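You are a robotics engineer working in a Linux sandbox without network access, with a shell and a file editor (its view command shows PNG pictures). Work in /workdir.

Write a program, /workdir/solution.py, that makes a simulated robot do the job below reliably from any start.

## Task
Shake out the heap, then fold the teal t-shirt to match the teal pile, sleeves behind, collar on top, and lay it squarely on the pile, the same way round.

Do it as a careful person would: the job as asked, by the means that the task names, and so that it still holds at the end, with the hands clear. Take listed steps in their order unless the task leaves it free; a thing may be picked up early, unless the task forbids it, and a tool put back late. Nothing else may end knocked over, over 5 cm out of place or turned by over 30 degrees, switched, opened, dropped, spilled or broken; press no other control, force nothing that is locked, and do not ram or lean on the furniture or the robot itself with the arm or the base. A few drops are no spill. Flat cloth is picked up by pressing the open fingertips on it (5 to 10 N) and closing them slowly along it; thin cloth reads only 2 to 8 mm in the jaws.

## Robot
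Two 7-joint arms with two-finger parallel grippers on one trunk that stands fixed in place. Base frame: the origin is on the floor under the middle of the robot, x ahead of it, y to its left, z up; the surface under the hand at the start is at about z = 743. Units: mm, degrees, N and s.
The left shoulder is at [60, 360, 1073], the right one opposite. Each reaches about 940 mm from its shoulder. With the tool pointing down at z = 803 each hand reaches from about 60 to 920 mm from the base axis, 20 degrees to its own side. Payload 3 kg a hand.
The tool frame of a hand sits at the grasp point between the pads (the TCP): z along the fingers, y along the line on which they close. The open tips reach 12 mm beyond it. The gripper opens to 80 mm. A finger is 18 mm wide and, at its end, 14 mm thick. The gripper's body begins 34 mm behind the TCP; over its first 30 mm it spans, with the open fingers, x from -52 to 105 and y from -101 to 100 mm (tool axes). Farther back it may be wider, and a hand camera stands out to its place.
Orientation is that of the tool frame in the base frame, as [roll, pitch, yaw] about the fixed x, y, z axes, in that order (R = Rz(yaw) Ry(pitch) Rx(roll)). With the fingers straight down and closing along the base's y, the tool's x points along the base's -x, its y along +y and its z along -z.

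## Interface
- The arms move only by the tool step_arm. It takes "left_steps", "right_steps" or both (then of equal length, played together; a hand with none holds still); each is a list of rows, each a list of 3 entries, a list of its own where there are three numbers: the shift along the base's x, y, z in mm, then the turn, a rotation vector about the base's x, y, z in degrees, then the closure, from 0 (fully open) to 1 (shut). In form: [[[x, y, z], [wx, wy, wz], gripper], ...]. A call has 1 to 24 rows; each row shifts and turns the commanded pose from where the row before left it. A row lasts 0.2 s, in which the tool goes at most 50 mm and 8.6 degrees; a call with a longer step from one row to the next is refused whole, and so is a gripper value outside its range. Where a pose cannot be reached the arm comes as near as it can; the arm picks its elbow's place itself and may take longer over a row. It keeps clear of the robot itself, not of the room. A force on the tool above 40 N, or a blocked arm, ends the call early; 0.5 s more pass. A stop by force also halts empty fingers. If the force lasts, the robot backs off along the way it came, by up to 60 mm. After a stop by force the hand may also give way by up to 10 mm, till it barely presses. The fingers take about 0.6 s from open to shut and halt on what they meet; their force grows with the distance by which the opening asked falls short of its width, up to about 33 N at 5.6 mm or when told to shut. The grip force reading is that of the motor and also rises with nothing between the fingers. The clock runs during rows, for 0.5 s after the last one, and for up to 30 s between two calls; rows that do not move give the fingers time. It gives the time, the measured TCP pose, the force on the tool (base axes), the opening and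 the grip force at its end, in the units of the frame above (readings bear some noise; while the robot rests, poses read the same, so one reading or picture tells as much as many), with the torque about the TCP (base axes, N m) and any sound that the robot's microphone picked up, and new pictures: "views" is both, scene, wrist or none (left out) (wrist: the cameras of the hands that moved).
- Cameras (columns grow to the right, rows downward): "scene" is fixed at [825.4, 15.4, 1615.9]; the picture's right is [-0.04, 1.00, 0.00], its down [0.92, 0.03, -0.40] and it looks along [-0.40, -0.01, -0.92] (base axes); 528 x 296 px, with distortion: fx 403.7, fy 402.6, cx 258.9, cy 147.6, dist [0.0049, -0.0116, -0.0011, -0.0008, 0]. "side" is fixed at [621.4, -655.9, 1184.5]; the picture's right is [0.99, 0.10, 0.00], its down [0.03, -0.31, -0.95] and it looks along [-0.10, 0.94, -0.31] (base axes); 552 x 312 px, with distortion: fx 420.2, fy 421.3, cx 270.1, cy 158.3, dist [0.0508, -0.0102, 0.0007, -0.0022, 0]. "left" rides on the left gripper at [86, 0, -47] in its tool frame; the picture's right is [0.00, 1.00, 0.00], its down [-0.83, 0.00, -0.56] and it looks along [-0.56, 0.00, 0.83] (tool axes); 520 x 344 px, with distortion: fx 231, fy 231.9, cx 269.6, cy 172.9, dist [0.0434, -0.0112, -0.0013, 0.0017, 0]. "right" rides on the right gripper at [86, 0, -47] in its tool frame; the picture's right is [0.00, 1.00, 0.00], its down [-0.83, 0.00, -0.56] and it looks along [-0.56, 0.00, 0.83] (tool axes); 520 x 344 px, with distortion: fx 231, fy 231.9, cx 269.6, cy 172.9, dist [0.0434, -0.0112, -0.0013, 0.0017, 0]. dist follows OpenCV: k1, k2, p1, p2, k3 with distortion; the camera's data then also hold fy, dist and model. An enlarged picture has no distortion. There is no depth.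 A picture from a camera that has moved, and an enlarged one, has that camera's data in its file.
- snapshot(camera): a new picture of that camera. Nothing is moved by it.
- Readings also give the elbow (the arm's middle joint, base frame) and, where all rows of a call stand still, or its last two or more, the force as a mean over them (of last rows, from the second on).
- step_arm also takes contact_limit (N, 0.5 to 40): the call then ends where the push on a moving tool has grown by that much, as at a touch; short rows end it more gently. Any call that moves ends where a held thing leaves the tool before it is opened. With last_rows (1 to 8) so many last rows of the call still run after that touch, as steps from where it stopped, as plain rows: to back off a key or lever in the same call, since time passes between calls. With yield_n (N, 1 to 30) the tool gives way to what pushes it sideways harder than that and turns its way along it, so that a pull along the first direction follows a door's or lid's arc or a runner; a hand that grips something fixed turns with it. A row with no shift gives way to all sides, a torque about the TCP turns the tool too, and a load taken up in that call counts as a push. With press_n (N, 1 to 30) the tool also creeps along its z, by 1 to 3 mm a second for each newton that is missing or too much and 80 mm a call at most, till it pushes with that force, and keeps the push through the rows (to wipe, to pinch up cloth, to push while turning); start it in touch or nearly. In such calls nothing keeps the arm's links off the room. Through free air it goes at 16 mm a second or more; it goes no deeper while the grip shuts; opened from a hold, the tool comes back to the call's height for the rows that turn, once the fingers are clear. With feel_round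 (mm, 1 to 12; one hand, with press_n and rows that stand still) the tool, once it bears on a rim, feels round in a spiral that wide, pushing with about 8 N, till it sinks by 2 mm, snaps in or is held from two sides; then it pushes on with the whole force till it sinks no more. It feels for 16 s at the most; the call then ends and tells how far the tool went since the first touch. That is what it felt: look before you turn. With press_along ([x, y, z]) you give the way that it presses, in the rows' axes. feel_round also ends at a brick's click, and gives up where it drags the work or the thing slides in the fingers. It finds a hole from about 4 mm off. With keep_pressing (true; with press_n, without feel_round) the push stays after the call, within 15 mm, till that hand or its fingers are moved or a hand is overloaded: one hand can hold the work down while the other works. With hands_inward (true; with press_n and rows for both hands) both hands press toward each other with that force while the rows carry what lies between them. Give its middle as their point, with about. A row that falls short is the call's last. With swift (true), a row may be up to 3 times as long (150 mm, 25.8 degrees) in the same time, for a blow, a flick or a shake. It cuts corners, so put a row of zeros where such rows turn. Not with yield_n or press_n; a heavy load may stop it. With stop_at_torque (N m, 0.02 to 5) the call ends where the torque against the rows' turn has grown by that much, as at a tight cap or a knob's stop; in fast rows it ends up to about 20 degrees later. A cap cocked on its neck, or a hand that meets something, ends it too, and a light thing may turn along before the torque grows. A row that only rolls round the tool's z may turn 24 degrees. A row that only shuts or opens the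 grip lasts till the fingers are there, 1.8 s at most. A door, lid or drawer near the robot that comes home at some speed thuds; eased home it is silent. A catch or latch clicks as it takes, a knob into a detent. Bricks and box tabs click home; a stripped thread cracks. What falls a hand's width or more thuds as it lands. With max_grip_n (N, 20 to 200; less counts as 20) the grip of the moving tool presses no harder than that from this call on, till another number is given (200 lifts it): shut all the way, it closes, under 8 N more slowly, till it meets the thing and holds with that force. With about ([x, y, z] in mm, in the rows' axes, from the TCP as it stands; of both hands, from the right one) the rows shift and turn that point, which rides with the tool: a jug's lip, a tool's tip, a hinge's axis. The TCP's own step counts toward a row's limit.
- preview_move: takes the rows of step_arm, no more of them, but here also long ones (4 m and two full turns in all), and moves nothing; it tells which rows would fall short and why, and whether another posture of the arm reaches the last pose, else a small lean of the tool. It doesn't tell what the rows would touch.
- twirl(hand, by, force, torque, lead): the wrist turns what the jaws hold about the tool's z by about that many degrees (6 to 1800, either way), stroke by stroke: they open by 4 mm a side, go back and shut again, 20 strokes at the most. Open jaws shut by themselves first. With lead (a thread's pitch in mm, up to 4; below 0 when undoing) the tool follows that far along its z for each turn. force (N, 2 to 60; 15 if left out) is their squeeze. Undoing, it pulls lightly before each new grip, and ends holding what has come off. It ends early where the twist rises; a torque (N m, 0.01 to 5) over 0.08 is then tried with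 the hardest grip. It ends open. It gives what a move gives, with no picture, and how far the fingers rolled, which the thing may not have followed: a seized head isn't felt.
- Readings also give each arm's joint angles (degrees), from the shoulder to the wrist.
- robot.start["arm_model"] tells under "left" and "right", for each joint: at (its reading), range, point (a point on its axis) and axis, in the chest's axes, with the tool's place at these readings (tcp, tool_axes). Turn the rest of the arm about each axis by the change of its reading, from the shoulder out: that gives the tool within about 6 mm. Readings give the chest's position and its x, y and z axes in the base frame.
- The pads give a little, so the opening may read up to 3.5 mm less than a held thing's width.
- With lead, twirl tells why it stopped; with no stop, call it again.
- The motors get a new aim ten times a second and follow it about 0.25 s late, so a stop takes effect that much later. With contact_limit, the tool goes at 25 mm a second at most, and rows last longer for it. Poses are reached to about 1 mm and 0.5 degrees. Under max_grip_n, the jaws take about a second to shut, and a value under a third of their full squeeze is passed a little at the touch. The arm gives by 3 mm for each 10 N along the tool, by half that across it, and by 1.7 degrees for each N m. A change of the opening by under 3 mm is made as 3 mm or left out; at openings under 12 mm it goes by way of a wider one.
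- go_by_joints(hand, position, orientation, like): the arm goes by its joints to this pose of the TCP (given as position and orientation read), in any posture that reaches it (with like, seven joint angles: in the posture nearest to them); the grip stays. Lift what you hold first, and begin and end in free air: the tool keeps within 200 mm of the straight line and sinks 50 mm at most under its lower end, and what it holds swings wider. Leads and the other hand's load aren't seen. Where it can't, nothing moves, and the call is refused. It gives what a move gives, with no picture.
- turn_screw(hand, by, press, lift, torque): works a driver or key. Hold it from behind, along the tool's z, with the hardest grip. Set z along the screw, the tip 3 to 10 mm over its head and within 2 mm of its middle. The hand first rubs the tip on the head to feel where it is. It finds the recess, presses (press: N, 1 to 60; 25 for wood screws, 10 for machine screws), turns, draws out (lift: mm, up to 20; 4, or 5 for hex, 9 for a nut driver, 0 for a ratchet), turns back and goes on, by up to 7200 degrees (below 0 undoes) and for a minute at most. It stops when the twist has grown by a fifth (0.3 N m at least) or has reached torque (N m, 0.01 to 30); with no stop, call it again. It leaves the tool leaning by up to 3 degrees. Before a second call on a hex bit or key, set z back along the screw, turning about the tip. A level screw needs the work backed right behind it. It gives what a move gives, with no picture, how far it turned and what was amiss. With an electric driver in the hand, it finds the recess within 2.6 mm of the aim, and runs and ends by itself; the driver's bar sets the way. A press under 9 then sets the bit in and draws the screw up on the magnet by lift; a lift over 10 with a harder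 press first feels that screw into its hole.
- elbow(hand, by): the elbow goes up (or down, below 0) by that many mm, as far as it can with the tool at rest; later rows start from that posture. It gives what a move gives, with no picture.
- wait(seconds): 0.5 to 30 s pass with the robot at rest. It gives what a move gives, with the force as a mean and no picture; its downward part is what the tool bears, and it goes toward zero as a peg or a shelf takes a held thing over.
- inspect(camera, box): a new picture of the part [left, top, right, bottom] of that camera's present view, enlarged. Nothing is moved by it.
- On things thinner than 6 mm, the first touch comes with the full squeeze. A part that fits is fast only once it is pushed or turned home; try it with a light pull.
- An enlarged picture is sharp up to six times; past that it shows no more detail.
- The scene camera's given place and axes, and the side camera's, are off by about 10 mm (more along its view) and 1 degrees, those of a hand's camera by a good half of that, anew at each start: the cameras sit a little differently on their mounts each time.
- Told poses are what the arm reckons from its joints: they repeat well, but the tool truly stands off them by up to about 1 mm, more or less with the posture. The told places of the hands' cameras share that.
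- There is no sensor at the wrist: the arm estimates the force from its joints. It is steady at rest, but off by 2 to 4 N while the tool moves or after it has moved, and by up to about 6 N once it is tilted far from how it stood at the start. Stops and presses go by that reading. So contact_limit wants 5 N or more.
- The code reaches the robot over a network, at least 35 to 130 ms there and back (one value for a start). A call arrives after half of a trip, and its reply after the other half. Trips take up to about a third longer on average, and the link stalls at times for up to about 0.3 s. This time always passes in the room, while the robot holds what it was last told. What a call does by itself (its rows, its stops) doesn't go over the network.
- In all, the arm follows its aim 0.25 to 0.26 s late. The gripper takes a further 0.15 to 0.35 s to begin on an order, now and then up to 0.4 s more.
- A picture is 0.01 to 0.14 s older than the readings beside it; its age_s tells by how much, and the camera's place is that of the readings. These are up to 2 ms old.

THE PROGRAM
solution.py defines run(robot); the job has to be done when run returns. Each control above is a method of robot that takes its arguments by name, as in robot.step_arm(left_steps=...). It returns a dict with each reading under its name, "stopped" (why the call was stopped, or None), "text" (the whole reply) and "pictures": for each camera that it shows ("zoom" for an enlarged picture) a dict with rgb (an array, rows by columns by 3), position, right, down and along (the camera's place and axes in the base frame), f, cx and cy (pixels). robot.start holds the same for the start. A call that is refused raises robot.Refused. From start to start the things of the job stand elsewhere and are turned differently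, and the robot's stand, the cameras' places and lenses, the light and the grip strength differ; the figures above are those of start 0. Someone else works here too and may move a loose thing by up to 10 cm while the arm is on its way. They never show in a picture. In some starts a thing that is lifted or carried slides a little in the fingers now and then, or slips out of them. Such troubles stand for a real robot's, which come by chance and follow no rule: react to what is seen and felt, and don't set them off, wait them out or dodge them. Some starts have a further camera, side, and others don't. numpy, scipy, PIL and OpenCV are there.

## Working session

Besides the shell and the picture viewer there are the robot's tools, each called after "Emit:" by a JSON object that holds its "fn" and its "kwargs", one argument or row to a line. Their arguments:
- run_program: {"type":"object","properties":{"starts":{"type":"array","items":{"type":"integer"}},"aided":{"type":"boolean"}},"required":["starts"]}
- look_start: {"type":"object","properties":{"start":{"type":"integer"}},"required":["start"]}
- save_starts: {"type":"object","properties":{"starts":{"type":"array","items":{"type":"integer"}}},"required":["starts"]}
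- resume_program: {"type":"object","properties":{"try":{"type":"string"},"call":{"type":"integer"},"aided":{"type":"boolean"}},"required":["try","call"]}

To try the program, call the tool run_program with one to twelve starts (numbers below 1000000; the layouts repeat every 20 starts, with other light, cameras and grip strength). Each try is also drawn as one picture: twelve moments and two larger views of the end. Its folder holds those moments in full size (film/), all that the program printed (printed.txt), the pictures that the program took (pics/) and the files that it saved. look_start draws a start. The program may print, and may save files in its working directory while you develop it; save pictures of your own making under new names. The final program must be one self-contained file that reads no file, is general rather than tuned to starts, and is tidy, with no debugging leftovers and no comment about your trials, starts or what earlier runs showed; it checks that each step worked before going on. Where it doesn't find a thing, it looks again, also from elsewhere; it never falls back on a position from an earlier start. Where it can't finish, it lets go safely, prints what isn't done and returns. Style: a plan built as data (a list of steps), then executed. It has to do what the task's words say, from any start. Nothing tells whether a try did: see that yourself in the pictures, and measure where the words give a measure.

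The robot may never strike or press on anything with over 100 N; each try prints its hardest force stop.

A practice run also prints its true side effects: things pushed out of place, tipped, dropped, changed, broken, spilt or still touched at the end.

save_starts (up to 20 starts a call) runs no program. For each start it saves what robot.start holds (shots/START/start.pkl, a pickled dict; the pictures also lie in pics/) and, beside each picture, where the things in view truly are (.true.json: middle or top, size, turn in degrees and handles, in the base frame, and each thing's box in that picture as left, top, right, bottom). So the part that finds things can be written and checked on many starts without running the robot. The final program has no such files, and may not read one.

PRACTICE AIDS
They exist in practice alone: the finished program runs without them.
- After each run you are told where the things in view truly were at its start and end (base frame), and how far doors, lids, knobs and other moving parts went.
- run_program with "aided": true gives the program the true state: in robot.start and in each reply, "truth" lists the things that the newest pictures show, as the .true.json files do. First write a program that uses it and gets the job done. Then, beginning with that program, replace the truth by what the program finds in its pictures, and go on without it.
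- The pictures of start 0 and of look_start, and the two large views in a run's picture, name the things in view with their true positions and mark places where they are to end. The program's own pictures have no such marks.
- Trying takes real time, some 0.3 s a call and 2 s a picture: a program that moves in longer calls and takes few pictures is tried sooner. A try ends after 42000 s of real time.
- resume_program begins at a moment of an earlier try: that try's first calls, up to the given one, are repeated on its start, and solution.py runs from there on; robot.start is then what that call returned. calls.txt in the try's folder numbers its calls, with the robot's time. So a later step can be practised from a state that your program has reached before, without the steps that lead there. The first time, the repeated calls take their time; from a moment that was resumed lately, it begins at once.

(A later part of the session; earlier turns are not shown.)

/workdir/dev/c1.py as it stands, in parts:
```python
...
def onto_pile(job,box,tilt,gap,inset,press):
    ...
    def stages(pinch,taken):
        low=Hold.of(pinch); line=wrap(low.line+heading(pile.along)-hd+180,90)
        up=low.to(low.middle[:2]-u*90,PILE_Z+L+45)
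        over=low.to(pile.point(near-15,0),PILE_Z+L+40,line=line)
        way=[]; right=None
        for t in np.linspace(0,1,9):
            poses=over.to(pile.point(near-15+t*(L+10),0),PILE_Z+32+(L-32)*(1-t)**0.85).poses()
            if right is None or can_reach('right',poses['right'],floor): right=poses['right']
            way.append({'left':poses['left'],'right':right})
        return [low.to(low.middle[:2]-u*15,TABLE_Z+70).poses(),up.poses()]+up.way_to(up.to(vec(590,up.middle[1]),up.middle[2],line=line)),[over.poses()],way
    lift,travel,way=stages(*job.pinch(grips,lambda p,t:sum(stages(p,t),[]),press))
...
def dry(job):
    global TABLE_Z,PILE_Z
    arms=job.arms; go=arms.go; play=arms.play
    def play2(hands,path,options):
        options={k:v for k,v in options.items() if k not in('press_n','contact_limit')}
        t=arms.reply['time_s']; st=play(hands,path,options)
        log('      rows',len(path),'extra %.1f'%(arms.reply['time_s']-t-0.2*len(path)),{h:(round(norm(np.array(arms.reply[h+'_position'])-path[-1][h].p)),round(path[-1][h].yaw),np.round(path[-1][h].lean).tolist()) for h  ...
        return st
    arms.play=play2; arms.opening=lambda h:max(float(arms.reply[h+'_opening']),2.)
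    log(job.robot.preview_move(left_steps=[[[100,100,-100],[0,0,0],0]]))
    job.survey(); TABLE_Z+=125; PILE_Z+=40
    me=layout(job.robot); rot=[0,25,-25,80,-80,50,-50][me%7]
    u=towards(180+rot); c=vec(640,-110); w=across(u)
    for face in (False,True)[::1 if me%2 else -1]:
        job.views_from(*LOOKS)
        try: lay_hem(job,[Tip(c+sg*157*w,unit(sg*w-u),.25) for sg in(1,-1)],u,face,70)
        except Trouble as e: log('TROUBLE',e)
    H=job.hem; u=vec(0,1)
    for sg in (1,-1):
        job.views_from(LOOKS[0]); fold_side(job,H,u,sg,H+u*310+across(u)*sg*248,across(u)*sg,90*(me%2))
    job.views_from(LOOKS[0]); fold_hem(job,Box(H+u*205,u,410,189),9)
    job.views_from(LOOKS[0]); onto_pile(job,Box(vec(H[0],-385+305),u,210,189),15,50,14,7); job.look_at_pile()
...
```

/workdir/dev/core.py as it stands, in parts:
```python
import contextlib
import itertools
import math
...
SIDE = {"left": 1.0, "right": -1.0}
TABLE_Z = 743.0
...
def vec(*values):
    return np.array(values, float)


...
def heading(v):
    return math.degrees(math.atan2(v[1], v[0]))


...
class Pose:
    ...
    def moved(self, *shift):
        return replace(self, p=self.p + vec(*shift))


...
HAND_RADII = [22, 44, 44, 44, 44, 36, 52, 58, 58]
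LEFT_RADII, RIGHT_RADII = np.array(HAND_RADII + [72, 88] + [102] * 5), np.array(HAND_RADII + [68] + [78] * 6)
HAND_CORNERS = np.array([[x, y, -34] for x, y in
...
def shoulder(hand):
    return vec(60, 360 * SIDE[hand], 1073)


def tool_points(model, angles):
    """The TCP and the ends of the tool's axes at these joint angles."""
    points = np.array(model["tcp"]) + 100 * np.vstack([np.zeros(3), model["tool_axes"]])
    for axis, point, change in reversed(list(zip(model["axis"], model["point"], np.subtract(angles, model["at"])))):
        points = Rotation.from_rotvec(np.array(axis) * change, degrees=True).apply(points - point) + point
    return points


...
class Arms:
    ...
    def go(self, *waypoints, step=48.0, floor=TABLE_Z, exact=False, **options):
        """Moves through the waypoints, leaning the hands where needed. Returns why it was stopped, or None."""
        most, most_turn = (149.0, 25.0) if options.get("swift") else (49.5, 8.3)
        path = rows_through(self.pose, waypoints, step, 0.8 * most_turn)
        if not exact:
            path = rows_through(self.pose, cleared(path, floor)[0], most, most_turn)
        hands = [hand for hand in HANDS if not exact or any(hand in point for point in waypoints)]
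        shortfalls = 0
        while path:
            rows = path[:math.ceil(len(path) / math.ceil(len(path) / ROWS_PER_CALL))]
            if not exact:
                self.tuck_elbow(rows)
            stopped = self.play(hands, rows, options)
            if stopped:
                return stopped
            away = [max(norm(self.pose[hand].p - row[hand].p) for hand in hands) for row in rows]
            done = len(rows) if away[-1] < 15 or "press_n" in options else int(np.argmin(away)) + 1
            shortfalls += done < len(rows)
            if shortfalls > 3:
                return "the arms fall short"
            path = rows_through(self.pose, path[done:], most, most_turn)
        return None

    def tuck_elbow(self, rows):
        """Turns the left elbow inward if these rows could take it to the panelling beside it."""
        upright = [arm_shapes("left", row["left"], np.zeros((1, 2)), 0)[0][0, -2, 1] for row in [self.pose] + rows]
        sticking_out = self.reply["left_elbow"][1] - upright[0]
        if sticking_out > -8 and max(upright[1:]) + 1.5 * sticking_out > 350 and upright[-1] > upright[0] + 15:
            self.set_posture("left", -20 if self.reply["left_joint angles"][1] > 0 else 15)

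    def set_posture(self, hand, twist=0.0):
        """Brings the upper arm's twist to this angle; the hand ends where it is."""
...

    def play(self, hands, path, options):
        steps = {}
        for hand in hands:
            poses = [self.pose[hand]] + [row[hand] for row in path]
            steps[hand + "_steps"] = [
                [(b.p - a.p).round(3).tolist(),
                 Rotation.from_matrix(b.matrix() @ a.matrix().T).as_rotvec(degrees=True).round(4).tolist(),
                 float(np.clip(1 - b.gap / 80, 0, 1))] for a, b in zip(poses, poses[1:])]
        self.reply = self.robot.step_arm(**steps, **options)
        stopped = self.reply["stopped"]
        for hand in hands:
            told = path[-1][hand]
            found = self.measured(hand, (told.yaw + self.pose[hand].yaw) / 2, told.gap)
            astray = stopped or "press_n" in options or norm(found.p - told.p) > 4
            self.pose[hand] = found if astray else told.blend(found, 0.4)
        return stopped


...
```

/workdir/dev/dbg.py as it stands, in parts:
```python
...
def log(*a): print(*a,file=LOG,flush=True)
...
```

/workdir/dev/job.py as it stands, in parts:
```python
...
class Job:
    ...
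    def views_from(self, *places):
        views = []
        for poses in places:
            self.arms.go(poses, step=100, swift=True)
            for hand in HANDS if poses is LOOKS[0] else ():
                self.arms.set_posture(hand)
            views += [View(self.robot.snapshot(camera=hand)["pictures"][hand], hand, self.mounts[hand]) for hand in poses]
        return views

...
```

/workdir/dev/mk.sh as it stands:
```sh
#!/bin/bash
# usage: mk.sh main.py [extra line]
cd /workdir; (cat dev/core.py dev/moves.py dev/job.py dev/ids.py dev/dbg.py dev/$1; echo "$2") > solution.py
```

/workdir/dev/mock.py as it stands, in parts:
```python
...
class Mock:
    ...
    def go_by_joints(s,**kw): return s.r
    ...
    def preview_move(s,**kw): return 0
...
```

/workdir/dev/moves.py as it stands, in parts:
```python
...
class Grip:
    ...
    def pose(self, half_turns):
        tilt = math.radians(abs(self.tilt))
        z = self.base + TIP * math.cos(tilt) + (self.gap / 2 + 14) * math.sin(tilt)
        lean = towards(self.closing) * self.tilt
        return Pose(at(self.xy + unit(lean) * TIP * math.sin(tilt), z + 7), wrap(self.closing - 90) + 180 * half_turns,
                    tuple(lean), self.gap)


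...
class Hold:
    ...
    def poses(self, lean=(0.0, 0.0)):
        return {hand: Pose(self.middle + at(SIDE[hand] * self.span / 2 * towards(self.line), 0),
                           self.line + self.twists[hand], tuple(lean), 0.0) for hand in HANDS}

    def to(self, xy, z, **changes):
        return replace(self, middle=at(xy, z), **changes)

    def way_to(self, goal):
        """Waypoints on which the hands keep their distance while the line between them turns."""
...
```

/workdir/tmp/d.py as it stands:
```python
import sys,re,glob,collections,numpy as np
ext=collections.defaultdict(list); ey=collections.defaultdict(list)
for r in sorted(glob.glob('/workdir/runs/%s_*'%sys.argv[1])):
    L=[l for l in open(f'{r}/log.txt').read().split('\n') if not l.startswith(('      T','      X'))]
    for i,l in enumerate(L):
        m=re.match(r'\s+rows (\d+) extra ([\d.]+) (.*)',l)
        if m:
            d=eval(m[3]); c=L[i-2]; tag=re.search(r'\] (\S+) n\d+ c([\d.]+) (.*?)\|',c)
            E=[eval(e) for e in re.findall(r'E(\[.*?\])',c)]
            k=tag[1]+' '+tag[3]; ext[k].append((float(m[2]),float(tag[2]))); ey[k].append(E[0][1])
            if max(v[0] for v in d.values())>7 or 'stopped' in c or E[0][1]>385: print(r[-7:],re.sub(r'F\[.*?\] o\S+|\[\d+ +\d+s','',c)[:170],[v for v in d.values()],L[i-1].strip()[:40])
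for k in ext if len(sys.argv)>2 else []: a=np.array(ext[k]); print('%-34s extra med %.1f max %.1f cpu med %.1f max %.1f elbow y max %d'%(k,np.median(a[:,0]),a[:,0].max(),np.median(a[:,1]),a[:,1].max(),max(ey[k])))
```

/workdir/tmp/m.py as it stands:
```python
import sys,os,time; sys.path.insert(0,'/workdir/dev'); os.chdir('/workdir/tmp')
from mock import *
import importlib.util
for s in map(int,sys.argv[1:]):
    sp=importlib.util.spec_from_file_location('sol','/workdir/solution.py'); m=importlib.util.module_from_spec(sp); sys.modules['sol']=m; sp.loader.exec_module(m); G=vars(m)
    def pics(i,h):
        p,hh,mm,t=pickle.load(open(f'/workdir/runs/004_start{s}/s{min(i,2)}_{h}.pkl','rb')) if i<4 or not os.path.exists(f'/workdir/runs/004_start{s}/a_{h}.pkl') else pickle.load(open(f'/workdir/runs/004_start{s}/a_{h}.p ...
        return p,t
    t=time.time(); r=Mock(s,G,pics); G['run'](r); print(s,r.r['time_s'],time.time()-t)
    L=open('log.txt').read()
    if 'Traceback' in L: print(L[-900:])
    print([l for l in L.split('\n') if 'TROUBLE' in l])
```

```bash
cd /workdir; for s in 0 1 2 3 5 6 8; do echo == $s; grep -E "^S|Error" runs/016_start$s/log.txt | sed -E 's/R \[.*\] None//' | cut -c1-200; done
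```

```text
== 0
S reset [590, -60, 1060] E [252, 277, 1324] [10, 27, 35, 88, -16, 70, -42] 
S (330, False, 0) [589, 100, 1060] E [181, 327, 1374] [-6, 9, 34, 110, -5, 62, -60] 
S reset [589, -59, 1062] E [250, 277, 1325] [10, 27, 34, 88, -15, 70, -43] 
S (330, True, 0) [589, 102, 1061] E [180, 327, 1375] [-5, 9, 33, 111, -5, 62, -60] 
S reset [590, -60, 1061] E [253, 276, 1322] [11, 27, 35, 87, -16, 71, -42] 
S (150, True, 0) [590, 98, 1060] E [194, 345, 1370] [-22, 12, 52, 110, -11, 63, -56] 
S refused it found no way there; nothing moved
S reset [590, -57, 1061] E [269, 296, 1315] [1, 31, 48, 88, -24, 72, -38] 
S (150, True, -45) [545, 100, 1060] E [145, 330, 1387] [-38, 3, 67, 119, -3, 60, -60] 
S reset [591, -59, 1061] E [281, 305, 1308] [-3, 34, 54, 87, -28, 74, -36] 
S (330, False, -45) [545, 102, 1060] E [144, 330, 1387] [-40, 3, 69, 119, -3, 60, -60] 
S reset [590, -59, 1060] E [281, 307, 1307] [-4, 34, 55, 87, -28, 73, -35] 
S (200, True, 0) [590, 98, 1060] E [205, 365, 1366] [-33, 16, 64, 110, -16, 64, -52] 
== 1
S reset [590, -59, 1060] E [253, 277, 1323] [10, 27, 34, 88, -16, 70, -43] 
S (330, False, 0) [590, 101, 1060] E [183, 326, 1374] [-5, 9, 33, 110, -6, 62, -60] 
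S reset [590, -60, 1061] E [252, 276, 1324] [11, 27, 34, 88, -16, 70, -42] 
S (330, True, 0) [589, 100, 1060] E [182, 326, 1374] [-5, 9, 32, 110, -6, 62, -60] 
S reset [589, -61, 1060] E [252, 276, 1323] [11, 27, 35, 88, -16, 70, -42] 
S (150, True, 0) [590, 99, 1060] E [193, 344, 1371] [-22, 12, 51, 110, -11, 63, -56] 
S refused it found no way there; nothing moved
S reset [590, -58, 1061] E [271, 298, 1314] [0, 31, 49, 88, -24, 72, -38] 
S (150, True, -45) [544, 98, 1060] E [142, 325, 1387] [-25, 2, 53, 119, -2, 60, -61] 
S reset [590, -62, 1060] E [274, 298, 1312] [0, 32, 50, 87, -25, 72, -37] 
S (330, False, -45) [545, 99, 1060] E [141, 325, 1387] [-27, 2, 55, 119, -2, 60, -61] 
S reset [590, -60, 1061] E [273, 298, 1312] [0, 32, 50, 87, -25, 72, -37] 
S (200, True, 0) [590, 99, 1059] E [197, 351, 1369] [-26, 14, 56, 110, -13, 63, -55] 
== 2
S reset [590, -60, 1061] E [253, 276, 1323] [11, 27, 34, 87, -16, 71, -42] 
S (330, False, 0) [590, -20, 1060] E [236, 295, 1340] [6, 22, 35, 95, -13, 68, -46] 
S (330, False, 0) [590, 20, 1060] E [218, 308, 1354] [2, 18, 35, 100, -11, 66, -50] 
S (330, False, 0) [590, 60, 1060] E [199, 319, 1366] [-2, 13, 34, 106, -8, 63, -55] 
S (330, False, 0) [590, 100, 1060] E [183, 326, 1373] [-5, 9, 33, 110, -6, 62, -60] 
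S reset [590, -60, 1060] E [254, 275, 1322] [11, 28, 35, 87, -16, 71, -42] 
S (330, True, 0) [590, -21, 1061] E [237, 294, 1339] [6, 22, 35, 94, -14, 68, -46] 
S (330, True, 0) [590, 20, 1061] E [217, 309, 1355] [2, 17, 35, 101, -11, 65, -50] 
S (330, True, 0) [591, 60, 1060] E [200, 319, 1365] [-2, 13, 34, 106, -8, 63, -55] 
S (330, True, 0) [590, 99, 1060] E [183, 326, 1374] [-5, 9, 33, 110, -6, 62, -60] 
S reset [590, -58, 1060] E [253, 276, 1322] [11, 27, 34, 87, -16, 71, -42] 
S (150, True, 0) [590, -18, 1060] E [236, 295, 1341] [6, 22, 35, 95, -13, 68, -46] 
S (150, True, 0) [590, 20, 1060] E [217, 308, 1354] [2, 17, 34, 101, -11, 65, -50] 
S (150, True, 0) [590, 61, 1060] E [204, 326, 1364] [-8, 14, 40, 106, -10, 64, -54] 
S (150, True, 0) [590, 100, 1060] E [190, 342, 1372] [-21, 12, 50, 110, -10, 63, -57] 
S refused it found no way there; nothing moved
S reset [591, -58, 1061] E [268, 293, 1316] [2, 31, 46, 87, -23, 72, -39] 
S (150, True, -45) [579, -20, 1060] E [242, 313, 1340] [-5, 24, 48, 97, -19, 68, -42] 
S (150, True, -45) [568, 19, 1061] E [212, 325, 1360] [-11, 17, 49, 105, -14, 65, -47] 
S (150, True, -45) [556, 60, 1059] E [177, 329, 1376] [-16, 9, 50, 112, -8, 62, -53] 
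S (150, True, -45) [546, 100, 1060] E [145, 330, 1387] [-38, 3, 67, 119, -3, 60, -60] 
S reset [590, -59, 1061] E [252, 276, 1323] [11, 27, 34, 88, -16, 70, -43] 
S (330, False, -45) [579, -20, 1060] E [227, 296, 1347] [6, 20, 35, 97, -12, 66, -46] 
S (330, False, -45) [567, 21, 1060] E [198, 309, 1365] [1, 14, 35, 106, -8, 64, -51] 
S (330, False, -45) [556, 60, 1061] E [168, 317, 1378] [-2, 7, 35, 113, -4, 62, -55] 
S (330, False, -45) [545, 100, 1060] E [139, 321, 1388] [-5, 1, 33, 119, -1, 60, -61] 
S reset [590, -60, 1062] E [253, 276, 1322] [11, 27, 34, 87, -16, 71, -43] 
S (200, True, 0) [590, -19, 1061] E [235, 295, 1341] [6, 22, 35, 94, -13, 68, -46] 
S (200, True, 0) [589, 19, 1061] E [217, 308, 1355] [2, 17, 34, 101, -10, 66, -51] 
S (200, True, 0) [590, 60, 1060] E [200, 319, 1365] [-2, 13, 34, 106, -8, 64, -55] 
S (200, True, 0) [590, 99, 1060] E [183, 326, 1374] [-5, 9, 33, 110, -6, 62, -60] 
== 3
S reset [590, -59, 1060] E [232, 252, 1329] [26, 24, 15, 88, -6, 69, -48] 
S (330, False, 0) [590, 99, 1060] E [174, 312, 1375] [15, 8, 12, 110, -2, 62, -62] 
S reset [590, -62, 1060] E [233, 253, 1329] [25, 24, 16, 88, -7, 69, -47] 
S (330, True, 0) [590, 99, 1059] E [176, 312, 1375] [14, 8, 13, 110, -2, 62, -62] 
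S reset [589, -60, 1060] E [233, 255, 1329] [24, 24, 17, 88, -8, 69, -47] 
S (150, True, 0) [590, 103, 1060] E [175, 314, 1375] [13, 8, 14, 110, -2, 62, -62] 
S gbj ok
S reset [590, -60, 1060] E [218, 237, 1331] [37, 23, 2, 88, -1, 69, -51] 
S (150, True, -45) [546, 98, 1060] E [139, 317, 1387] [30, 2, -1, 118, 0, 60, -61] 
S reset [590, -64, 1059] E [222, 233, 1327] [38, 24, 1, 86, -1, 70, -51] 
S (330, False, -45) [546, 95, 1058] E [142, 315, 1386] [30, 2, -1, 118, 0, 61, -61] 
S reset [590, -61, 1060] E [220, 236, 1330] [37, 24, 2, 88, -1, 69, -51] 
S (200, True, 0) [590, 98, 1060] E [172, 303, 1374] [28, 8, -2, 110, 0, 62, -64] 
== 5
S reset [589, -60, 1060] E [199, 210, 1328] [56, 25, -21, 88, 9, 70, -57] 
S (330, False, 0) [589, 100, 1061] E [164, 291, 1375] [49, 8, -24, 110, 4, 62, -67] 
S reset [591, -59, 1060] E [199, 211, 1328] [55, 25, -21, 88, 9, 69, -57] 
S (330, True, 0) [590, 101, 1060] E [165, 291, 1375] [49, 8, -24, 110, 4, 62, -67] 
S reset [590, -60, 1060] E [198, 210, 1328] [55, 25, -21, 88, 8, 69, -57] 
S (150, True, 0) [590, 100, 1060] E [164, 291, 1375] [49, 8, -24, 110, 4, 62, -67] 
S gbj ok
S reset [590, -60, 1060] E [212, 229, 1331] [43, 23, -5, 88, 2, 68, -53] 
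S (150, True, -45) [546, 100, 1060] E [138, 317, 1387] [36, 1, -8, 119, 0, 60, -62] 
S reset [590, -58, 1061] E [213, 232, 1332] [42, 23, -4, 89, 2, 68, -53] 
S (330, False, -45) [545, 102, 1061] E [136, 319, 1388] [35, 1, -7, 119, 0, 60, -62] 
S reset [589, -60, 1060] E [213, 230, 1331] [42, 23, -5, 88, 2, 69, -53] 
S (200, True, 0) [591, 98, 1059] E [171, 299, 1374] [34, 8, -8, 110, 1, 62, -65] 
== 6
S reset [591, -58, 1062] E [253, 279, 1323] [10, 27, 36, 88, -17, 71, 48] 
S (330, False, 0) [590, 100, 1061] E [183, 327, 1374] [-6, 9, 34, 110, -6, 62, 30] 
S reset [590, -61, 1060] E [254, 277, 1322] [10, 28, 35, 88, -17, 70, 48] 
S (330, True, 0) [590, 98, 1060] E [184, 326, 1373] [-5, 10, 33, 110, -6, 62, 30] 
S reset [601, -42, 1058] E [251, 288, 1328] [7, 26, 36, 90, -15, 67, 46] R [143, -344, 1388] [5, 0, 7, 120, 3, 59, 12] stopped in row 4 (left hand): the force on the tool passed its limit at 48 N (the
S (150, True, 0) [601, 125, 1057] E [175, 334, 1378] [-10, 7, 33, 114, 1, 57, 23] 
S gbj ok
S reset [600, -42, 1060] E [250, 292, 1330] [6, 25, 36, 92, -13, 66, 45] R [143, -343, 1388] [5, 0, 7, 120, 3, 59, 12] stopped in row 4 (right hand): the force on the tool passed its limit at 51 N (th
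S (150, True, -45) [557, 129, 1059] E [130, 326, 1390] [-10, -1, 34, 122, 7, 55, 21] 
S reset [587, -72, 1061] E [264, 266, 1310] [12, 31, 36, 82, -20, 76, 51] 
S (330, False, -45) [545, 101, 1059] E [138, 322, 1388] [-8, 1, 36, 119, -1, 60, 29] 
S reset [590, -60, 1061] E [254, 278, 1322] [10, 28, 36, 88, -16, 70, 48] R [135, -346, 1390] [5, -1, 5, 122, 0, 59, 10] stopped in row 3 (right hand): the force on the tool passed its limit at 40 N (
S (200, True, 0) [591, 104, 1061] E [181, 328, 1375] [-6, 9, 34, 111, -4, 62, 29] 
== 8
S reset [590, -60, 1060] E [186, 192, 1323] [66, 27, -34, 88, 17, 70, 119] 
S (330, False, 0) [591, 99, 1059] E [160, 277, 1373] [63, 10, -39, 110, 8, 62, 110] 
S reset [590, -62, 1060] E [187, 191, 1322] [66, 28, -34, 87, 17, 71, 119] 
S (330, True, 0) [590, 97, 1060] E [160, 276, 1372] [64, 10, -39, 110, 8, 63, 111] 
S reset [597, -44, 1062] E [183, 203, 1332] [66, 25, -36, 92, 19, 67, 115] R [161, -421, 1377] [105, -16, -90, 120, -15, 61, 114] stopped in row 4 (right hand): the force on the tool passed its limit 
S (150, True, 0) [598, 117, 1062] E [159, 284, 1375] [64, 9, -42, 111, 10, 61, 108] 
S gbj ok
S reset [600, -39, 1063] E [183, 205, 1333] [66, 24, -36, 92, 19, 67, 116] R [168, -436, 1372] [106, -19, -90, 119, -18, 62, 117] stopped in row 4 (right hand): the force on the tool passed its limit 
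S (150, True, -45) [554, 119, 1062] E [135, 324, 1389] [67, 0, -42, 120, 3, 58, 114] 
S reset [590, -60, 1059] E [184, 188, 1321] [68, 28, -37, 88, 17, 71, 119] 
S (330, False, -45) [545, 101, 1059] E [136, 312, 1387] [70, 2, -43, 119, 1, 60, 118] 
S reset [593, -53, 1058] E [185, 193, 1324] [67, 27, -36, 89, 17, 70, 118] 
S (200, True, 0) [592, 108, 1056] E [159, 281, 1374] [64, 10, -41, 111, 9, 61, 109] 
```

```bash
cd /workdir; python3 - <<'E'
p='dev/core.py'; s=open(p).read()
old=s[s.index("    def tuck_elbow("):s.index("    def play(")]
s=s.replace(old,'''    def untwist(self, hand, allowed):
        """Takes the twist out of an upper arm, so that its elbow stands upright; the hand ends where it is."""
        angles, model = np.array(self.reply[hand + "_joint angles"]), self.robot.start["arm_model"][hand]
        if abs(angles[2]) <= allowed:
            return
        bearing, goal = heading(self.pose[hand].p - shoulder(hand)), tool_points(model, angles)
        guess = [-SIDE[hand] * bearing, 20, 0, 100, 0, 80, SIDE[hand] * (self.pose[hand].yaw - bearing)]
        like = least_squares(lambda q: np.r_[(tool_points(model, q) - goal).ravel(), q[2]], guess).x
        try:
            self.reply = self.robot.go_by_joints(hand=hand, position=self.reply[hand + "_position"],
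                                                 orientation=self.reply[hand + "_orientation"], like=like.tolist())
        except self.robot.Refused as e:
            log('      X refused', e)

''')
s=s.replace('''            if not exact:
                self.tuck_elbow(rows)
''','''            if not exact and rows[-1]["left"].p[1] > max(self.pose["left"].p[1] + 40, 130):
                _, tilt, twist = self.reply["left_joint angles"][:3]
                self.untwist("left", 12 if tilt * twist > 0 else 45)
''')
s=s.replace("np.array(HAND_RADII + [68] + [78] * 6)","np.array(HAND_RADII + [76] + [82] * 6)").replace("import contextlib\n","")
open(p,'w').write(s)
p='dev/job.py'; s=open(p).read()
s=s.replace("self.arms.set_posture(hand)","self.arms.untwist(hand, 20)")
s=s.replace('''step=100, swift=True)
        arms.go({hand: pose.moved(0, 0, 20)''','''step=100, swift=True)
        for hand in pinch:
            arms.untwist(hand, 30)
        arms.go({hand: pose.moved(0, 0, 20)''')
open(p,'w').write(s)
p='dev/c1.py'; s=open(p).read()
s=s.replace("    log(job.robot.preview_move(left_steps=[[[100,100,-100],[0,0,0],0]]))\n","")
s=s.replace("        return [low.to(low.middle[:2]-u*15,TABLE_Z+70).poses(),up.poses()]+up.way_to(up.to(vec(590,up.middle[1]),up.middle[2],line=line)),[over.poses()],way",
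'''        apart=lambda w:[{'left':p['left'],'right':replace(p['right'],lean=(0,-28))} for p in w]
        return [low.to(low.middle[:2]-u*15,TABLE_Z+70).poses()]+apart([up.poses()]+up.way_to(up.to(vec(590,up.middle[1]),up.middle[2],line=line))),apart([over.poses()]),apart(way)''')
open(p,'w').write(s)
E
grep -n "def apart\|apart=" dev/c1.py | head -2; dev/mk.sh c1.py "DRY=True; VIEWS=None"; python3 tmp/m.py 4;  grep -A2 -E "onto" tmp/log.txt | grep -v " J " | sed -E 's/F\[[^]]*\] o[0-9.]+ E\[[^]]*\]//g' | grep -v "^--" | cut -c1-130 | tail -10
```

```text
49:        apart=lambda w:[{'left':p['left'],'right':replace(p['right'],lean=(0,-28))} for p in w]
4 86.35000000000004 8.868098735809326
[]
[68     9s   76.1] onto_pile/pinch n3 c0.0 max_grip_n | l [575, 4, 896.68]  | r [426, 4, 893.68]  
      rows 3 extra 0.6 {'left': (0, -180, [24.0, 15.0]), 'right': (0, 0, [-24.0, 15.0])}
[69     9s   78.8] dry/onto_pile n10 c0.1 swift | l [590, -11, 1063.01]  | r [590, -160, 1063.01]  
      rows 10 extra 0.7 {'left': (0, -90, [0.0, 0.0]), 'right': (0, 90, [0.0, -28.0])}
[70     9s   80.4] dry/onto_pile n5 c0.0 swift | l [526, 364, 1058.01]  | r [526, 214, 1058.01]  
      rows 5 extra 0.7 {'left': (0, -90, [24.0, -8.0]), 'right': (0, 90, [0.0, -28.0])}
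[71     9s   83.1] dry/onto_pile n10 c0.0 swift | l [732, 364, 854.01]  | r [706, 214, 882.01]  
      rows 10 extra 0.7 {'left': (0, -90, [0.0, 0.0]), 'right': (0, 90, [-16.0, -28.0])}
[72     9s   84.5] onto_pile/let_go n4 c0.0  | l [732, 364, 979.01]  | r [706, 214, 1007.01]  
      rows 4 extra 0.7 {'left': (0, -90, [-0.0, 0.0]), 'right': (0, 90, [-16.0, -28.0])}
```

Emit:
{"fn": "run_program", "kwargs": {
  "starts": [0,1,2,3,8,12,18,9],
  "aided": true
}}

```text
start 0: the program ran to its end; ended at 133 s after 74 calls; force stops 0; side effects: none; picture: runs/017_start0/film.png
truly, at the start (base frame, mm): teal t-shirt middle [673.0, 22.0, 775.0], its own corners (two of the hem, then the upper outer ends) [[594.0, 17.0, 744.0], [666.0, 27.0, 744.0], [722.0, -76.0, 744.0], [618.0, 99.0, 744.0]], the middle of its top edge [757.0, 1.0, 748.0], 20% lying open; folded teal t-shirt middle [617.0, 334.0, 771.0], turned -65.0 degrees; folded teal t-shirt middle [624.0, 340.0, 750.0], turned -68.0 degrees
truly, at the end (base frame, mm): teal t-shirt middle [673.0, 22.0, 775.0], its own corners (two of the hem, then the upper outer ends) [[594.0, 17.0, 744.0], [666.0, 27.0, 744.0], [722.0, -76.0, 744.0], [618.0, 99.0, 744.0]], the middle of its top edge [757.0, 1.0, 748.0], 20% lying open; folded teal t-shirt middle [617.0, 334.0, 771.0], turned -65.0 degrees; folded teal t-shirt middle [624.0, 340.0, 750.0], turned -68.0 degrees; wicker basket middle [953.0, 377.0, 785.0], turned -90.0 degrees
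error

start 1: the program ran to its end; ended at 132 s after 77 calls; force stops 2, the hardest at 44 N; side effects: none; picture: runs/017_start1/film.png
truly, at the start (base frame, mm): teal t-shirt middle [673.0, -27.0, 775.0], its own corners (two of the hem, then the upper outer ends) [[594.0, -32.0, 744.0], [666.0, -23.0, 744.0], [722.0, -126.0, 744.0], [618.0, 49.0, 744.0]], the middle of its top edge [757.0, -49.0, 748.0], 20% lying open; folded teal t-shirt middle [609.0, 280.0, 771.0], turned -95.0 degrees; folded teal t-shirt middle [619.0, 278.0, 750.0], turned -98.0 degrees; wicker basket middle [945.0, 343.0, 785.0], turned -90.0 degrees; gift tray middle [592.0, -577.0, 755.0], turned -90.0 degrees
truly, at the end (base frame, mm): teal t-shirt middle [673.0, -27.0, 775.0], its own corners (two of the hem, then the upper outer ends) [[594.0, -32.0, 744.0], [666.0, -23.0, 744.0], [722.0, -126.0, 744.0], [618.0, 49.0, 744.0]], the middle of its top edge [757.0, -49.0, 748.0], 20% lying open; folded teal t-shirt middle [609.0, 280.0, 771.0], turned -95.0 degrees; folded teal t-shirt middle [619.0, 278.0, 750.0], turned -98.0 degrees
error

start 2: the program ran to its end; ended at 124 s after 72 calls; force stops 1, the hardest at 40 N; side effects: none; picture: runs/017_start2/film.png
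truly, at the start (base frame, mm): teal t-shirt middle [671.0, -50.0, 778.0], its own corners (two of the hem, then the upper outer ends) [[663.0, -93.0, 744.0], [643.0, -43.0, 745.0], [660.0, 66.0, 744.0], [728.0, -89.0, 744.0]], the middle of its top edge [671.0, -20.0, 800.0], 18% lying open; folded teal t-shirt middle [647.0, 292.0, 771.0], turned -66.0 degrees; folded teal t-shirt middle [654.0, 298.0, 750.0], turned -68.0 degrees
truly, at the end (base frame, mm): teal t-shirt middle [671.0, -50.0, 778.0], its own corners (two of the hem, then the upper outer ends) [[663.0, -93.0, 744.0], [643.0, -43.0, 745.0], [660.0, 66.0, 744.0], [728.0, -89.0, 744.0]], the middle of its top edge [671.0, -20.0, 800.0], 18% lying open; folded teal t-shirt middle [647.0, 292.0, 771.0], turned -66.0 degrees; folded teal t-shirt middle [654.0, 298.0, 750.0], turned -68.0 degrees
error

start 3: the program ran to its end; ended at 133 s after 80 calls; force stops 2, the hardest at 48 N; side effects: none; picture: runs/017_start3/film.png
truly, at the start (base frame, mm): teal t-shirt middle [673.0, -28.0, 775.0], its own corners (two of the hem, then the upper outer ends) [[594.0, -33.0, 744.0], [666.0, -23.0, 744.0], [722.0, -126.0, 744.0], [618.0, 49.0, 744.0]], the middle of its top edge [757.0, -49.0, 748.0], 20% lying open; folded teal t-shirt middle [591.0, 284.0, 771.0], turned -99.0 degrees; folded teal t-shirt middle [601.0, 281.0, 750.0], turned -101.0 degrees
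truly, at the end (base frame, mm): teal t-shirt middle [673.0, -28.0, 775.0], its own corners (two of the hem, then the upper outer ends) [[594.0, -33.0, 744.0], [666.0, -23.0, 744.0], [722.0, -126.0, 744.0], [618.0, 49.0, 744.0]], the middle of its top edge [757.0, -49.0, 748.0], 20% lying open; folded teal t-shirt middle [591.0, 284.0, 771.0], turned -99.0 degrees
error

start 8: the program ran to its end; ended at 124 s after 77 calls; force stops 0; side effects: none; picture: runs/017_start8/film.png
truly, at the start (base frame, mm): teal t-shirt middle [667.0, -46.0, 775.0], its own corners (two of the hem, then the upper outer ends) [[746.0, -41.0, 744.0], [674.0, -51.0, 744.0], [618.0, 52.0, 744.0], [722.0, -123.0, 744.0]], the middle of its top edge [583.0, -24.0, 748.0], 20% lying open; folded teal t-shirt middle [618.0, 276.0, 771.0], turned -69.0 degrees; folded teal t-shirt middle [626.0, 285.0, 750.0], turned -71.0 degrees
truly, at the end (base frame, mm): teal t-shirt middle [667.0, -46.0, 775.0], its own corners (two of the hem, then the upper outer ends) [[746.0, -41.0, 744.0], [674.0, -51.0, 744.0], [618.0, 52.0, 744.0], [722.0, -123.0, 744.0]], the middle of its top edge [583.0, -24.0, 748.0], 20% lying open; folded teal t-shirt middle [618.0, 276.0, 771.0], turned -69.0 degrees; folded teal t-shirt middle [626.0, 285.0, 750.0], turned -71.0 degrees; wicker basket middle [931.0, 341.0, 785.0], turned -89.0 degrees

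start 12: the program ran to its end; ended at 136 s after 79 calls; force stops 0; side effects: none; picture: runs/017_start12/film.png
truly, at the start (base frame, mm): teal t-shirt middle [669.0, -24.0, 778.0], its own corners (two of the hem, then the upper outer ends) [[677.0, 20.0, 744.0], [697.0, -30.0, 745.0], [680.0, -139.0, 744.0], [612.0, 15.0, 744.0]], the middle of its top edge [669.0, -53.0, 800.0], 18% lying open; folded teal t-shirt middle [597.0, 290.0, 771.0], turned -116.0 degrees; folded teal t-shirt middle [606.0, 294.0, 750.0], turned -119.0 degrees
truly, at the end (base frame, mm): teal t-shirt middle [669.0, -24.0, 778.0], its own corners (two of the hem, then the upper outer ends) [[677.0, 20.0, 744.0], [697.0, -30.0, 745.0], [680.0, -139.0, 744.0], [612.0, 15.0, 744.0]], the middle of its top edge [669.0, -53.0, 800.0], 18% lying open; folded teal t-shirt middle [597.0, 290.0, 771.0], turned -116.0 degrees; folded teal t-shirt middle [606.0, 294.0, 750.0], turned -119.0 degrees; wicker basket middle [945.0, 342.0, 785.0], turned -90.0 degrees

start 18: the program ran to its end; ended at 136 s after 77 calls; force stops 0; side effects: none; picture: runs/017_start18/film.png
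truly, at the start (base frame, mm): teal t-shirt middle [671.0, -50.0, 778.0], its own corners (two of the hem, then the upper outer ends) [[663.0, -93.0, 744.0], [643.0, -43.0, 745.0], [660.0, 66.0, 744.0], [728.0, -89.0, 744.0]], the middle of its top edge [671.0, -20.0, 800.0], 18% lying open; folded teal t-shirt middle [590.0, 361.0, 771.0], turned -86.0 degrees; folded teal t-shirt middle [602.0, 368.0, 750.0], turned -88.0 degrees
truly, at the end (base frame, mm): teal t-shirt middle [671.0, -50.0, 778.0], its own corners (two of the hem, then the upper outer ends) [[663.0, -93.0, 744.0], [643.0, -43.0, 745.0], [660.0, 66.0, 744.0], [728.0, -89.0, 744.0]], the middle of its top edge [671.0, -20.0, 800.0], 18% lying open; folded teal t-shirt middle [590.0, 361.0, 771.0], turned -86.0 degrees; folded teal t-shirt middle [602.0, 368.0, 750.0], turned -88.0 degrees; wicker basket middle [945.0, 343.0, 785.0], turned -90.0 degrees

start 9: the program ran to its end; ended at 114 s after 67 calls; force stops 0; side effects: none; picture: runs/017_start9/film.png
truly, at the start (base frame, mm): teal t-shirt middle [667.0, 4.0, 775.0], its own corners (two of the hem, then the upper outer ends) [[746.0, 9.0, 744.0], [674.0, -1.0, 744.0], [618.0, 102.0, 744.0], [722.0, -73.0, 744.0]], the middle of its top edge [583.0, 26.0, 748.0], 20% lying open; folded teal t-shirt middle [655.0, 375.0, 771.0], turned -96.0 degrees; folded teal t-shirt middle [665.0, 372.0, 750.0], turned -99.0 degrees; gift tray middle [592.0, -527.0, 755.0], turned -90.0 degrees
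truly, at the end (base frame, mm): teal t-shirt middle [667.0, 4.0, 775.0], its own corners (two of the hem, then the upper outer ends) [[746.0, 9.0, 744.0], [674.0, -1.0, 744.0], [618.0, 102.0, 744.0], [722.0, -73.0, 744.0]], the middle of its top edge [583.0, 26.0, 748.0], 20% lying open
error
```

```bash
cd /workdir; python3 tmp/d.py 017 | cut -c1-300; grep -E "TROUBLE|Trouble:|Error|  X " runs/017_*/log.txt | cut -c1-200; python3 tmp/sw.py 017 1 18| grep -E "onto|untw" | cut -c1-170
```

```text
_start0   124.6] dry/onto_pile n5 c0.0 swift | l [470, 350, 1058.5]  E[143, 414, 1384] | r [534, 214, 1057.7]  E[205, -215, 1327]  [(1, -65, [32.0, -16.0]), (2, 115, [0.0, -36.0])] J [[92, -13, -81, 120, -19, 98, -46], [4
_start0   133.0] dry/onto_pile n10 c0.0 swift | l [572, 388, 945.6]  E[179, 458, 1361] | r [628, 262, 942.1]  E[282, -149, 1186] stopped in row 8 (left hand): the arm was blocked [(134, -65, [0.0, -8.0]), (61, 115, [-8.0, -44.0])] J [[-70, 20, 71, 128, -32, 56, -44], [43
_start1   108.4] dry/views_from n10 c0.1 swift | l [501, 12, 1071.2]  E[172, 286, 1371] | r [610, -77, 1074.2]  E[279, -275, 1300]  [(130, 0, [28.0, 0.0]), (193, 0, [28.0, 0.0])] J [[34, 10, -2, 105, -164, -33, 74], [21
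_start1   114.8] onto_pile/pinch n6 c0.9 swift | l [524, 13, 1049.9]  E[183, 343, 1375] | r [569, -87, 1063.2]  E[251, -281, 1326]  [(135, -180, [24.0, 15.0]), (166, 0, [-32.0, 7.0])] J [[-21, 10, 47, 121, -125, -14, 18], [2
_start1   115.9] onto_pile/pinch n5 c0.0 swift | l [531, 9, 1044.0]  E[216, 343, 1360] | r [562, -83, 1059.1]  E[217, -293, 1352] stopped in row 2 (left hand): the force on the t [(126, -180, [24.0, 15.0]), (158, 0, [-32.0, 7.0])] J [[-12, 16, 37, 114, -129, -22, 18], [2
_start1   132.0] dry/onto_pile n8 c0.0 swift | l [451, 238, 1053.9]  E[24, 407, 1394] | r [548, 251, 1058.7]  E[248, -205, 1291] stopped in row 8 (left hand): the arm was blocked [(51, -62, [-8.0, 56.0]), (53, 78, [16.0, -44.0])] J [[20, -22, -23, 153, 62, 63, -101], [3
_start2   124.0] dry/onto_pile n5 c0.0 swift | l [528, 164, 1056.9]  E[147, 427, 1380] | r [586, 37, 1059.8]  E[188, -276, 1362] stopped in row 5 (left hand): the force on the to [(147, -65, [24.0, -16.0]), (138, 115, [0.0, -28.0])] J [[98, -19, -70, 127, -21, 61, -27], [3
_start3   116.3] dry/views_from n10 c0.1 swift | l [502, 12, 1071.0]  E[174, 286, 1370] | r [610, -77, 1073.0]  E[283, -283, 1299]  [(129, 0, [28.0, 0.0]), (194, 0, [28.0, 0.0])] J [[33, 10, 0, 105, -164, -33, 74], [16,
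_start3   122.7] onto_pile/pinch n6 c0.8 swift | l [524, 13, 1050.4]  E[181, 340, 1376] | r [568, -88, 1063.1]  E[255, -290, 1326]  [(135, -180, [24.0, 15.0]), (166, 0, [-32.0, 7.0])] J [[-19, 9, 44, 121, -123, -14, 16], [17
_start3   124.0] onto_pile/pinch n5 c0.0 swift | l [535, 8, 1038.9]  E[242, 350, 1344] | r [568, -85, 1045.4]  E[199, -307, 1364] stopped in row 2 (right hand): the force on the  [(120, -180, [24.0, 15.0]), (155, 0, [-32.0, 7.0])] J [[-13, 21, 38, 109, -135, -27, 17], [1
_start3   130.8] dry/onto_pile n11 c0.3 swift | l [538, -55, 1019.8]  E[214, 218, 1324] | r [567, -176, 1064.1]  E[198, -357, 1369]  [(92, -71, [-24.0, 32.0]), (90, 72, [32.0, -60.0])] J [[47, 25, -12, 90, -164, -33, 55], [-2
_start3   132.6] dry/onto_pile n5 c0.0 swift | l [536, -58, 1023.8]  E[208, 215, 1325] | r [587, -171, 1062.8]  E[219, -358, 1358]  [(87, -71, [-24.0, 32.0]), (71, 72, [32.0, -60.0])] J [[50, 25, -14, 90, -165, -33, 58], [-3
_start9   110.5] dry/views_from n10 c0.1 swift | l [501, 13, 1071.8]  E[171, 286, 1371] | r [610, -76, 1073.7]  E[282, -280, 1299]  [(129, 0, [28.0, 0.0]), (195, 0, [28.0, 0.0])] J [[35, 10, -2, 105, -164, -33, 74], [18
_start9   112.5] dry/views_from n8 c0.0 swift | l [501, 13, 1071.8]  E[171, 286, 1371] | r [607, -89, 1080.9]  E[276, -286, 1307]  [(129, 0, [28.0, 0.0]), (179, 0, [28.0, 0.0])] J [[35, 10, -2, 105, -164, -33, 74], [17
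runs/017_start0/log.txt:<run_path>.Trouble: the cloth is not held: stopped in row 8 (left hand): the arm was blocked; the commanded pose is now the measured one
runs/017_start1/log.txt:      X ['left hand out of reach, approached as far as the arm can: row 3 (row 3: joint 5, 6 at its end (1 is at the shoulder); short by 4.0 mm and 3.0 degrees)']
runs/017_start1/log.txt:      X ['left hand out of reach, approached as far as the arm can: row 1 (row 1: joint 5, 6 at its end (1 is at the shoulder); short by 22.0 mm and 21.0 degrees)']
runs/017_start1/log.txt:      X ['left hand out of reach, approached as far as the arm can: row 1 (row 1: joint 5, 6 at its end (1 is at the shoulder); short by 20.0 mm and 22.0 degrees)']
runs/017_start1/log.txt:      X ['left hand out of reach, approached as far as the arm can: row 1 (row 1: joint 5, 6 at its end (1 is at the shoulder); short by 20.0 mm and 22.0 degrees)']
runs/017_start1/log.txt:      X ["left hand out of reach, approached as far as the arm can: row 1 (row 1: the arm can't take that pose from this posture; short by 11.0 mm and 6.0 degrees)"]
runs/017_start1/log.txt:      X ['left hand out of reach, approached as far as the arm can: row 2 (row 2: joint 5, 6 at its end (1 is at the shoulder); short by 9.0 mm and 10.0 degrees)']
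runs/017_start1/log.txt:      X refused it found no way there; nothing moved
runs/017_start1/log.txt:      X ['left hand out of reach, approached as far as the arm can: row 3 (row 3: joint 5, 6 at its end (1 is at the shoulder); short by 10.0 mm and 4.0 degrees)']
runs/017_start1/log.txt:<run_path>.Trouble: the cloth is not held: stopped in row 8 (left hand): the arm was blocked (forearm on something outside); the commanded pose is now the measured one
runs/017_start2/log.txt:<run_path>.Trouble: the cloth is not held: stopped in row 5 (left hand): the force on the tool passed its limit at 40 N (the readings are from after the stop); the commanded po
runs/017_start3/log.txt:      X ['left hand out of reach, approached as far as the arm can: row 3 (row 3: joint 5, 6 at its end (1 is at the shoulder); short by 3.0 mm and 2.0 degrees)']
runs/017_start3/log.txt:      X ['left hand out of reach, approached as far as the arm can: row 1 (row 1: joint 5, 6 at its end (1 is at the shoulder); short by 21.0 mm and 21.0 degrees)']
runs/017_start3/log.txt:      X ['left hand out of reach, approached as far as the arm can: row 1 (row 1: joint 5, 6 at its end (1 is at the shoulder); short by 20.0 mm and 22.0 degrees)']
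runs/017_start3/log.txt:      X ['left hand out of reach, approached as far as the arm can: row 1 (row 1: joint 5, 6 at its end (1 is at the shoulder); short by 20.0 mm and 22.0 degrees)']
runs/017_start3/log.txt:      X ["left hand out of reach, approached as far as the arm can: row 1 (row 1: the arm can't take that pose from this posture; short by 11.0 mm and 6.0 degrees)"]
runs/017_start3/log.txt:      X ['left hand out of reach, approached as far as the arm can: row 2 (row 2: joint 6 at its end (1 is at the shoulder); short by 9.0 mm and 10.0 degrees)']
runs/017_start3/log.txt:      X refused it found no way there; nothing moved
runs/017_start3/log.txt:      X ['left hand out of reach, approached as far as the arm can: row 2 (row 2: joint 5, 6 at its end (1 is at the shoulder); short by 8.0 mm and 3.0 degrees)']
runs/017_start3/log.txt:      X ['left hand out of reach, approached as far as the arm can: row 6 (row 6: joint 5, 6 at its end (1 is at the shoulder); short by 49.0 mm and 8.0 degrees)']
runs/017_start3/log.txt:      X ['left hand out of reach, approached as far as the arm can: row 1 (row 1: joint 5, 6 at its end (1 is at the shoulder); short by 49.0 mm and 8.0 degrees)']
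runs/017_start3/log.txt:      X ['left hand out of reach, approached as far as the arm can: row 1 (row 1: joint 5, 6 at its end (1 is at the shoulder); short by 50.0 mm and 15.0 degrees)']
runs/017_start3/log.txt:      X ['left hand out of reach, approached as far as the arm can: row 1 (row 1: joint 5, 6 at its end (1 is at the shoulder); short by 22.0 mm and 12.0 degrees)']
runs/017_start3/log.txt:<run_path>.Trouble: the cloth is not held: the arms fall short
runs/017_start9/log.txt:      X ['left hand out of reach, approached as far as the arm can: row 3 (row 3: joint 5, 6 at its end (1 is at the shoulder); short by 3.0 mm and 3.0 degrees)']
runs/017_start9/log.txt:      X ['left hand out of reach, approached as far as the arm can: row 1 (row 1: joint 5, 6 at its end (1 is at the shoulder); short by 11.0 mm and 13.0 degrees)']
runs/017_start9/log.txt:      X ['left hand out of reach, approached as far as the arm can: row 1 (row 1: joint 5, 6 at its end (1 is at the shoulder); short by 11.0 mm and 13.0 degrees)']
t1 spread/untwist       n 0 [  1 -24] planar [ 62 199] true [ 62 200] [[734, -74, 1203], [405, -69, 1201]] [[28, 42, 2], [-8, -32, 34]]
t1 views_from/untwist   n 0 [1 0] planar [226 204] true [226 204] [[569, 63, 1175], [567, -247, 1170]] [[24, 25, 2], [10, 12, 0]]
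t1 onto_pile/pinch      n 6 [8 0] planar [138 109] true [138 109] [[522, 11, 1049], [571, -87, 1060]] [[-21, 10, 47], [22, 25, 1]]
t1 onto_pile/pinch      n 5 [10  0] planar [111  98] true [111  98] [[532, 8, 1044], [565, -79, 1059]] [[-12, 16, 37], [23, 17, 1]]
t1 onto_pile/pinch      n12 [9 0] planar [107  84] true [107  84] [[542, 14, 1033], [558, -74, 1035]] [[-6, 18, 31], [24, 16, 1]]
t1 onto_pile/pinch      n 3 [9 0] planar [96 84] true [96 84] [[537, 6, 1034], [564, -76, 1045]] [[-3, 18, 29], [24, 15, 1]]
t1 dry/onto_pile        n11 [14  2] planar [175 117] true [175 119] [[547, -133, 1067], [643, -129, 1063]] [[-1, 19, 46], [0, 24, 6]]
t1 onto_pile/untwist    n 0 [0 2] planar [175 120] true [175 121] [[550, -130, 1067], [643, -129, 1063]] [[45, 13, 2], [0, 24, 6]]
t1 dry/onto_pile        n 8 [9 7] planar [125 133] true [125 133] [[450, 238, 1051], [549, 251, 1060]] [[20, -22, -23], [35, 34, 13]]
18 pinch/untwist        n 0 [1 0] planar [ 68 139] true [ 69 140] [[780, -67, 958], [496, -118, 956]] [[30, 55, 1], [14, 1, 15]]
18 onto_pile/pinch      n10 [9 1] planar [ 60 117] true [ 77 130] [[572, 5, 952], [429, -4, 960]] [[12, 30, 19], [23, 3, 29]]
18 onto_pile/pinch      n 3 [11  6] planar [ 47 100] true [ 60 114] [[572, 4, 891], [425, 5, 896]] [[12, 35, 19], [23, 13, 28]]
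18 onto_pile/pinch      n 3 [11  6] planar [ 47 100] true [ 60 114] [[572, 4, 891], [425, 5, 896]] [[12, 35, 19], [23, 13, 28]]
18 dry/onto_pile        n10 [13  0] planar [165 127] true [165 127] [[584, -11, 1056], [594, -158, 1059]] [[4, 21, 36], [15, 2, -1]]
18 onto_pile/untwist    n 0 [0 0] planar [161 130] true [161 130] [[587, -9, 1063], [594, -160, 1058]] [[35, 17, 0], [15, 2, -1]]
18 dry/onto_pile        n 6 [-1  7] planar [ 69 129] true [ 69 129] [[463, 431, 1058], [481, 279, 1063]] [[14, 2, -16], [43, 29, 14]]
18 dry/onto_pile        n12 [-11  -2] planar [ 58 127] true [ 58 124] [[666, 445, 848], [655, 293, 880]] [[15, 31, -21], [49, 65, -2]]
18 onto_pile/let_go     n 4 [-6 -2] planar [ 63 131] true [ 63 126] [[673, 448, 980], [652, 293, 996]] [[14, 18, -20], [49, 54, -2]]
```

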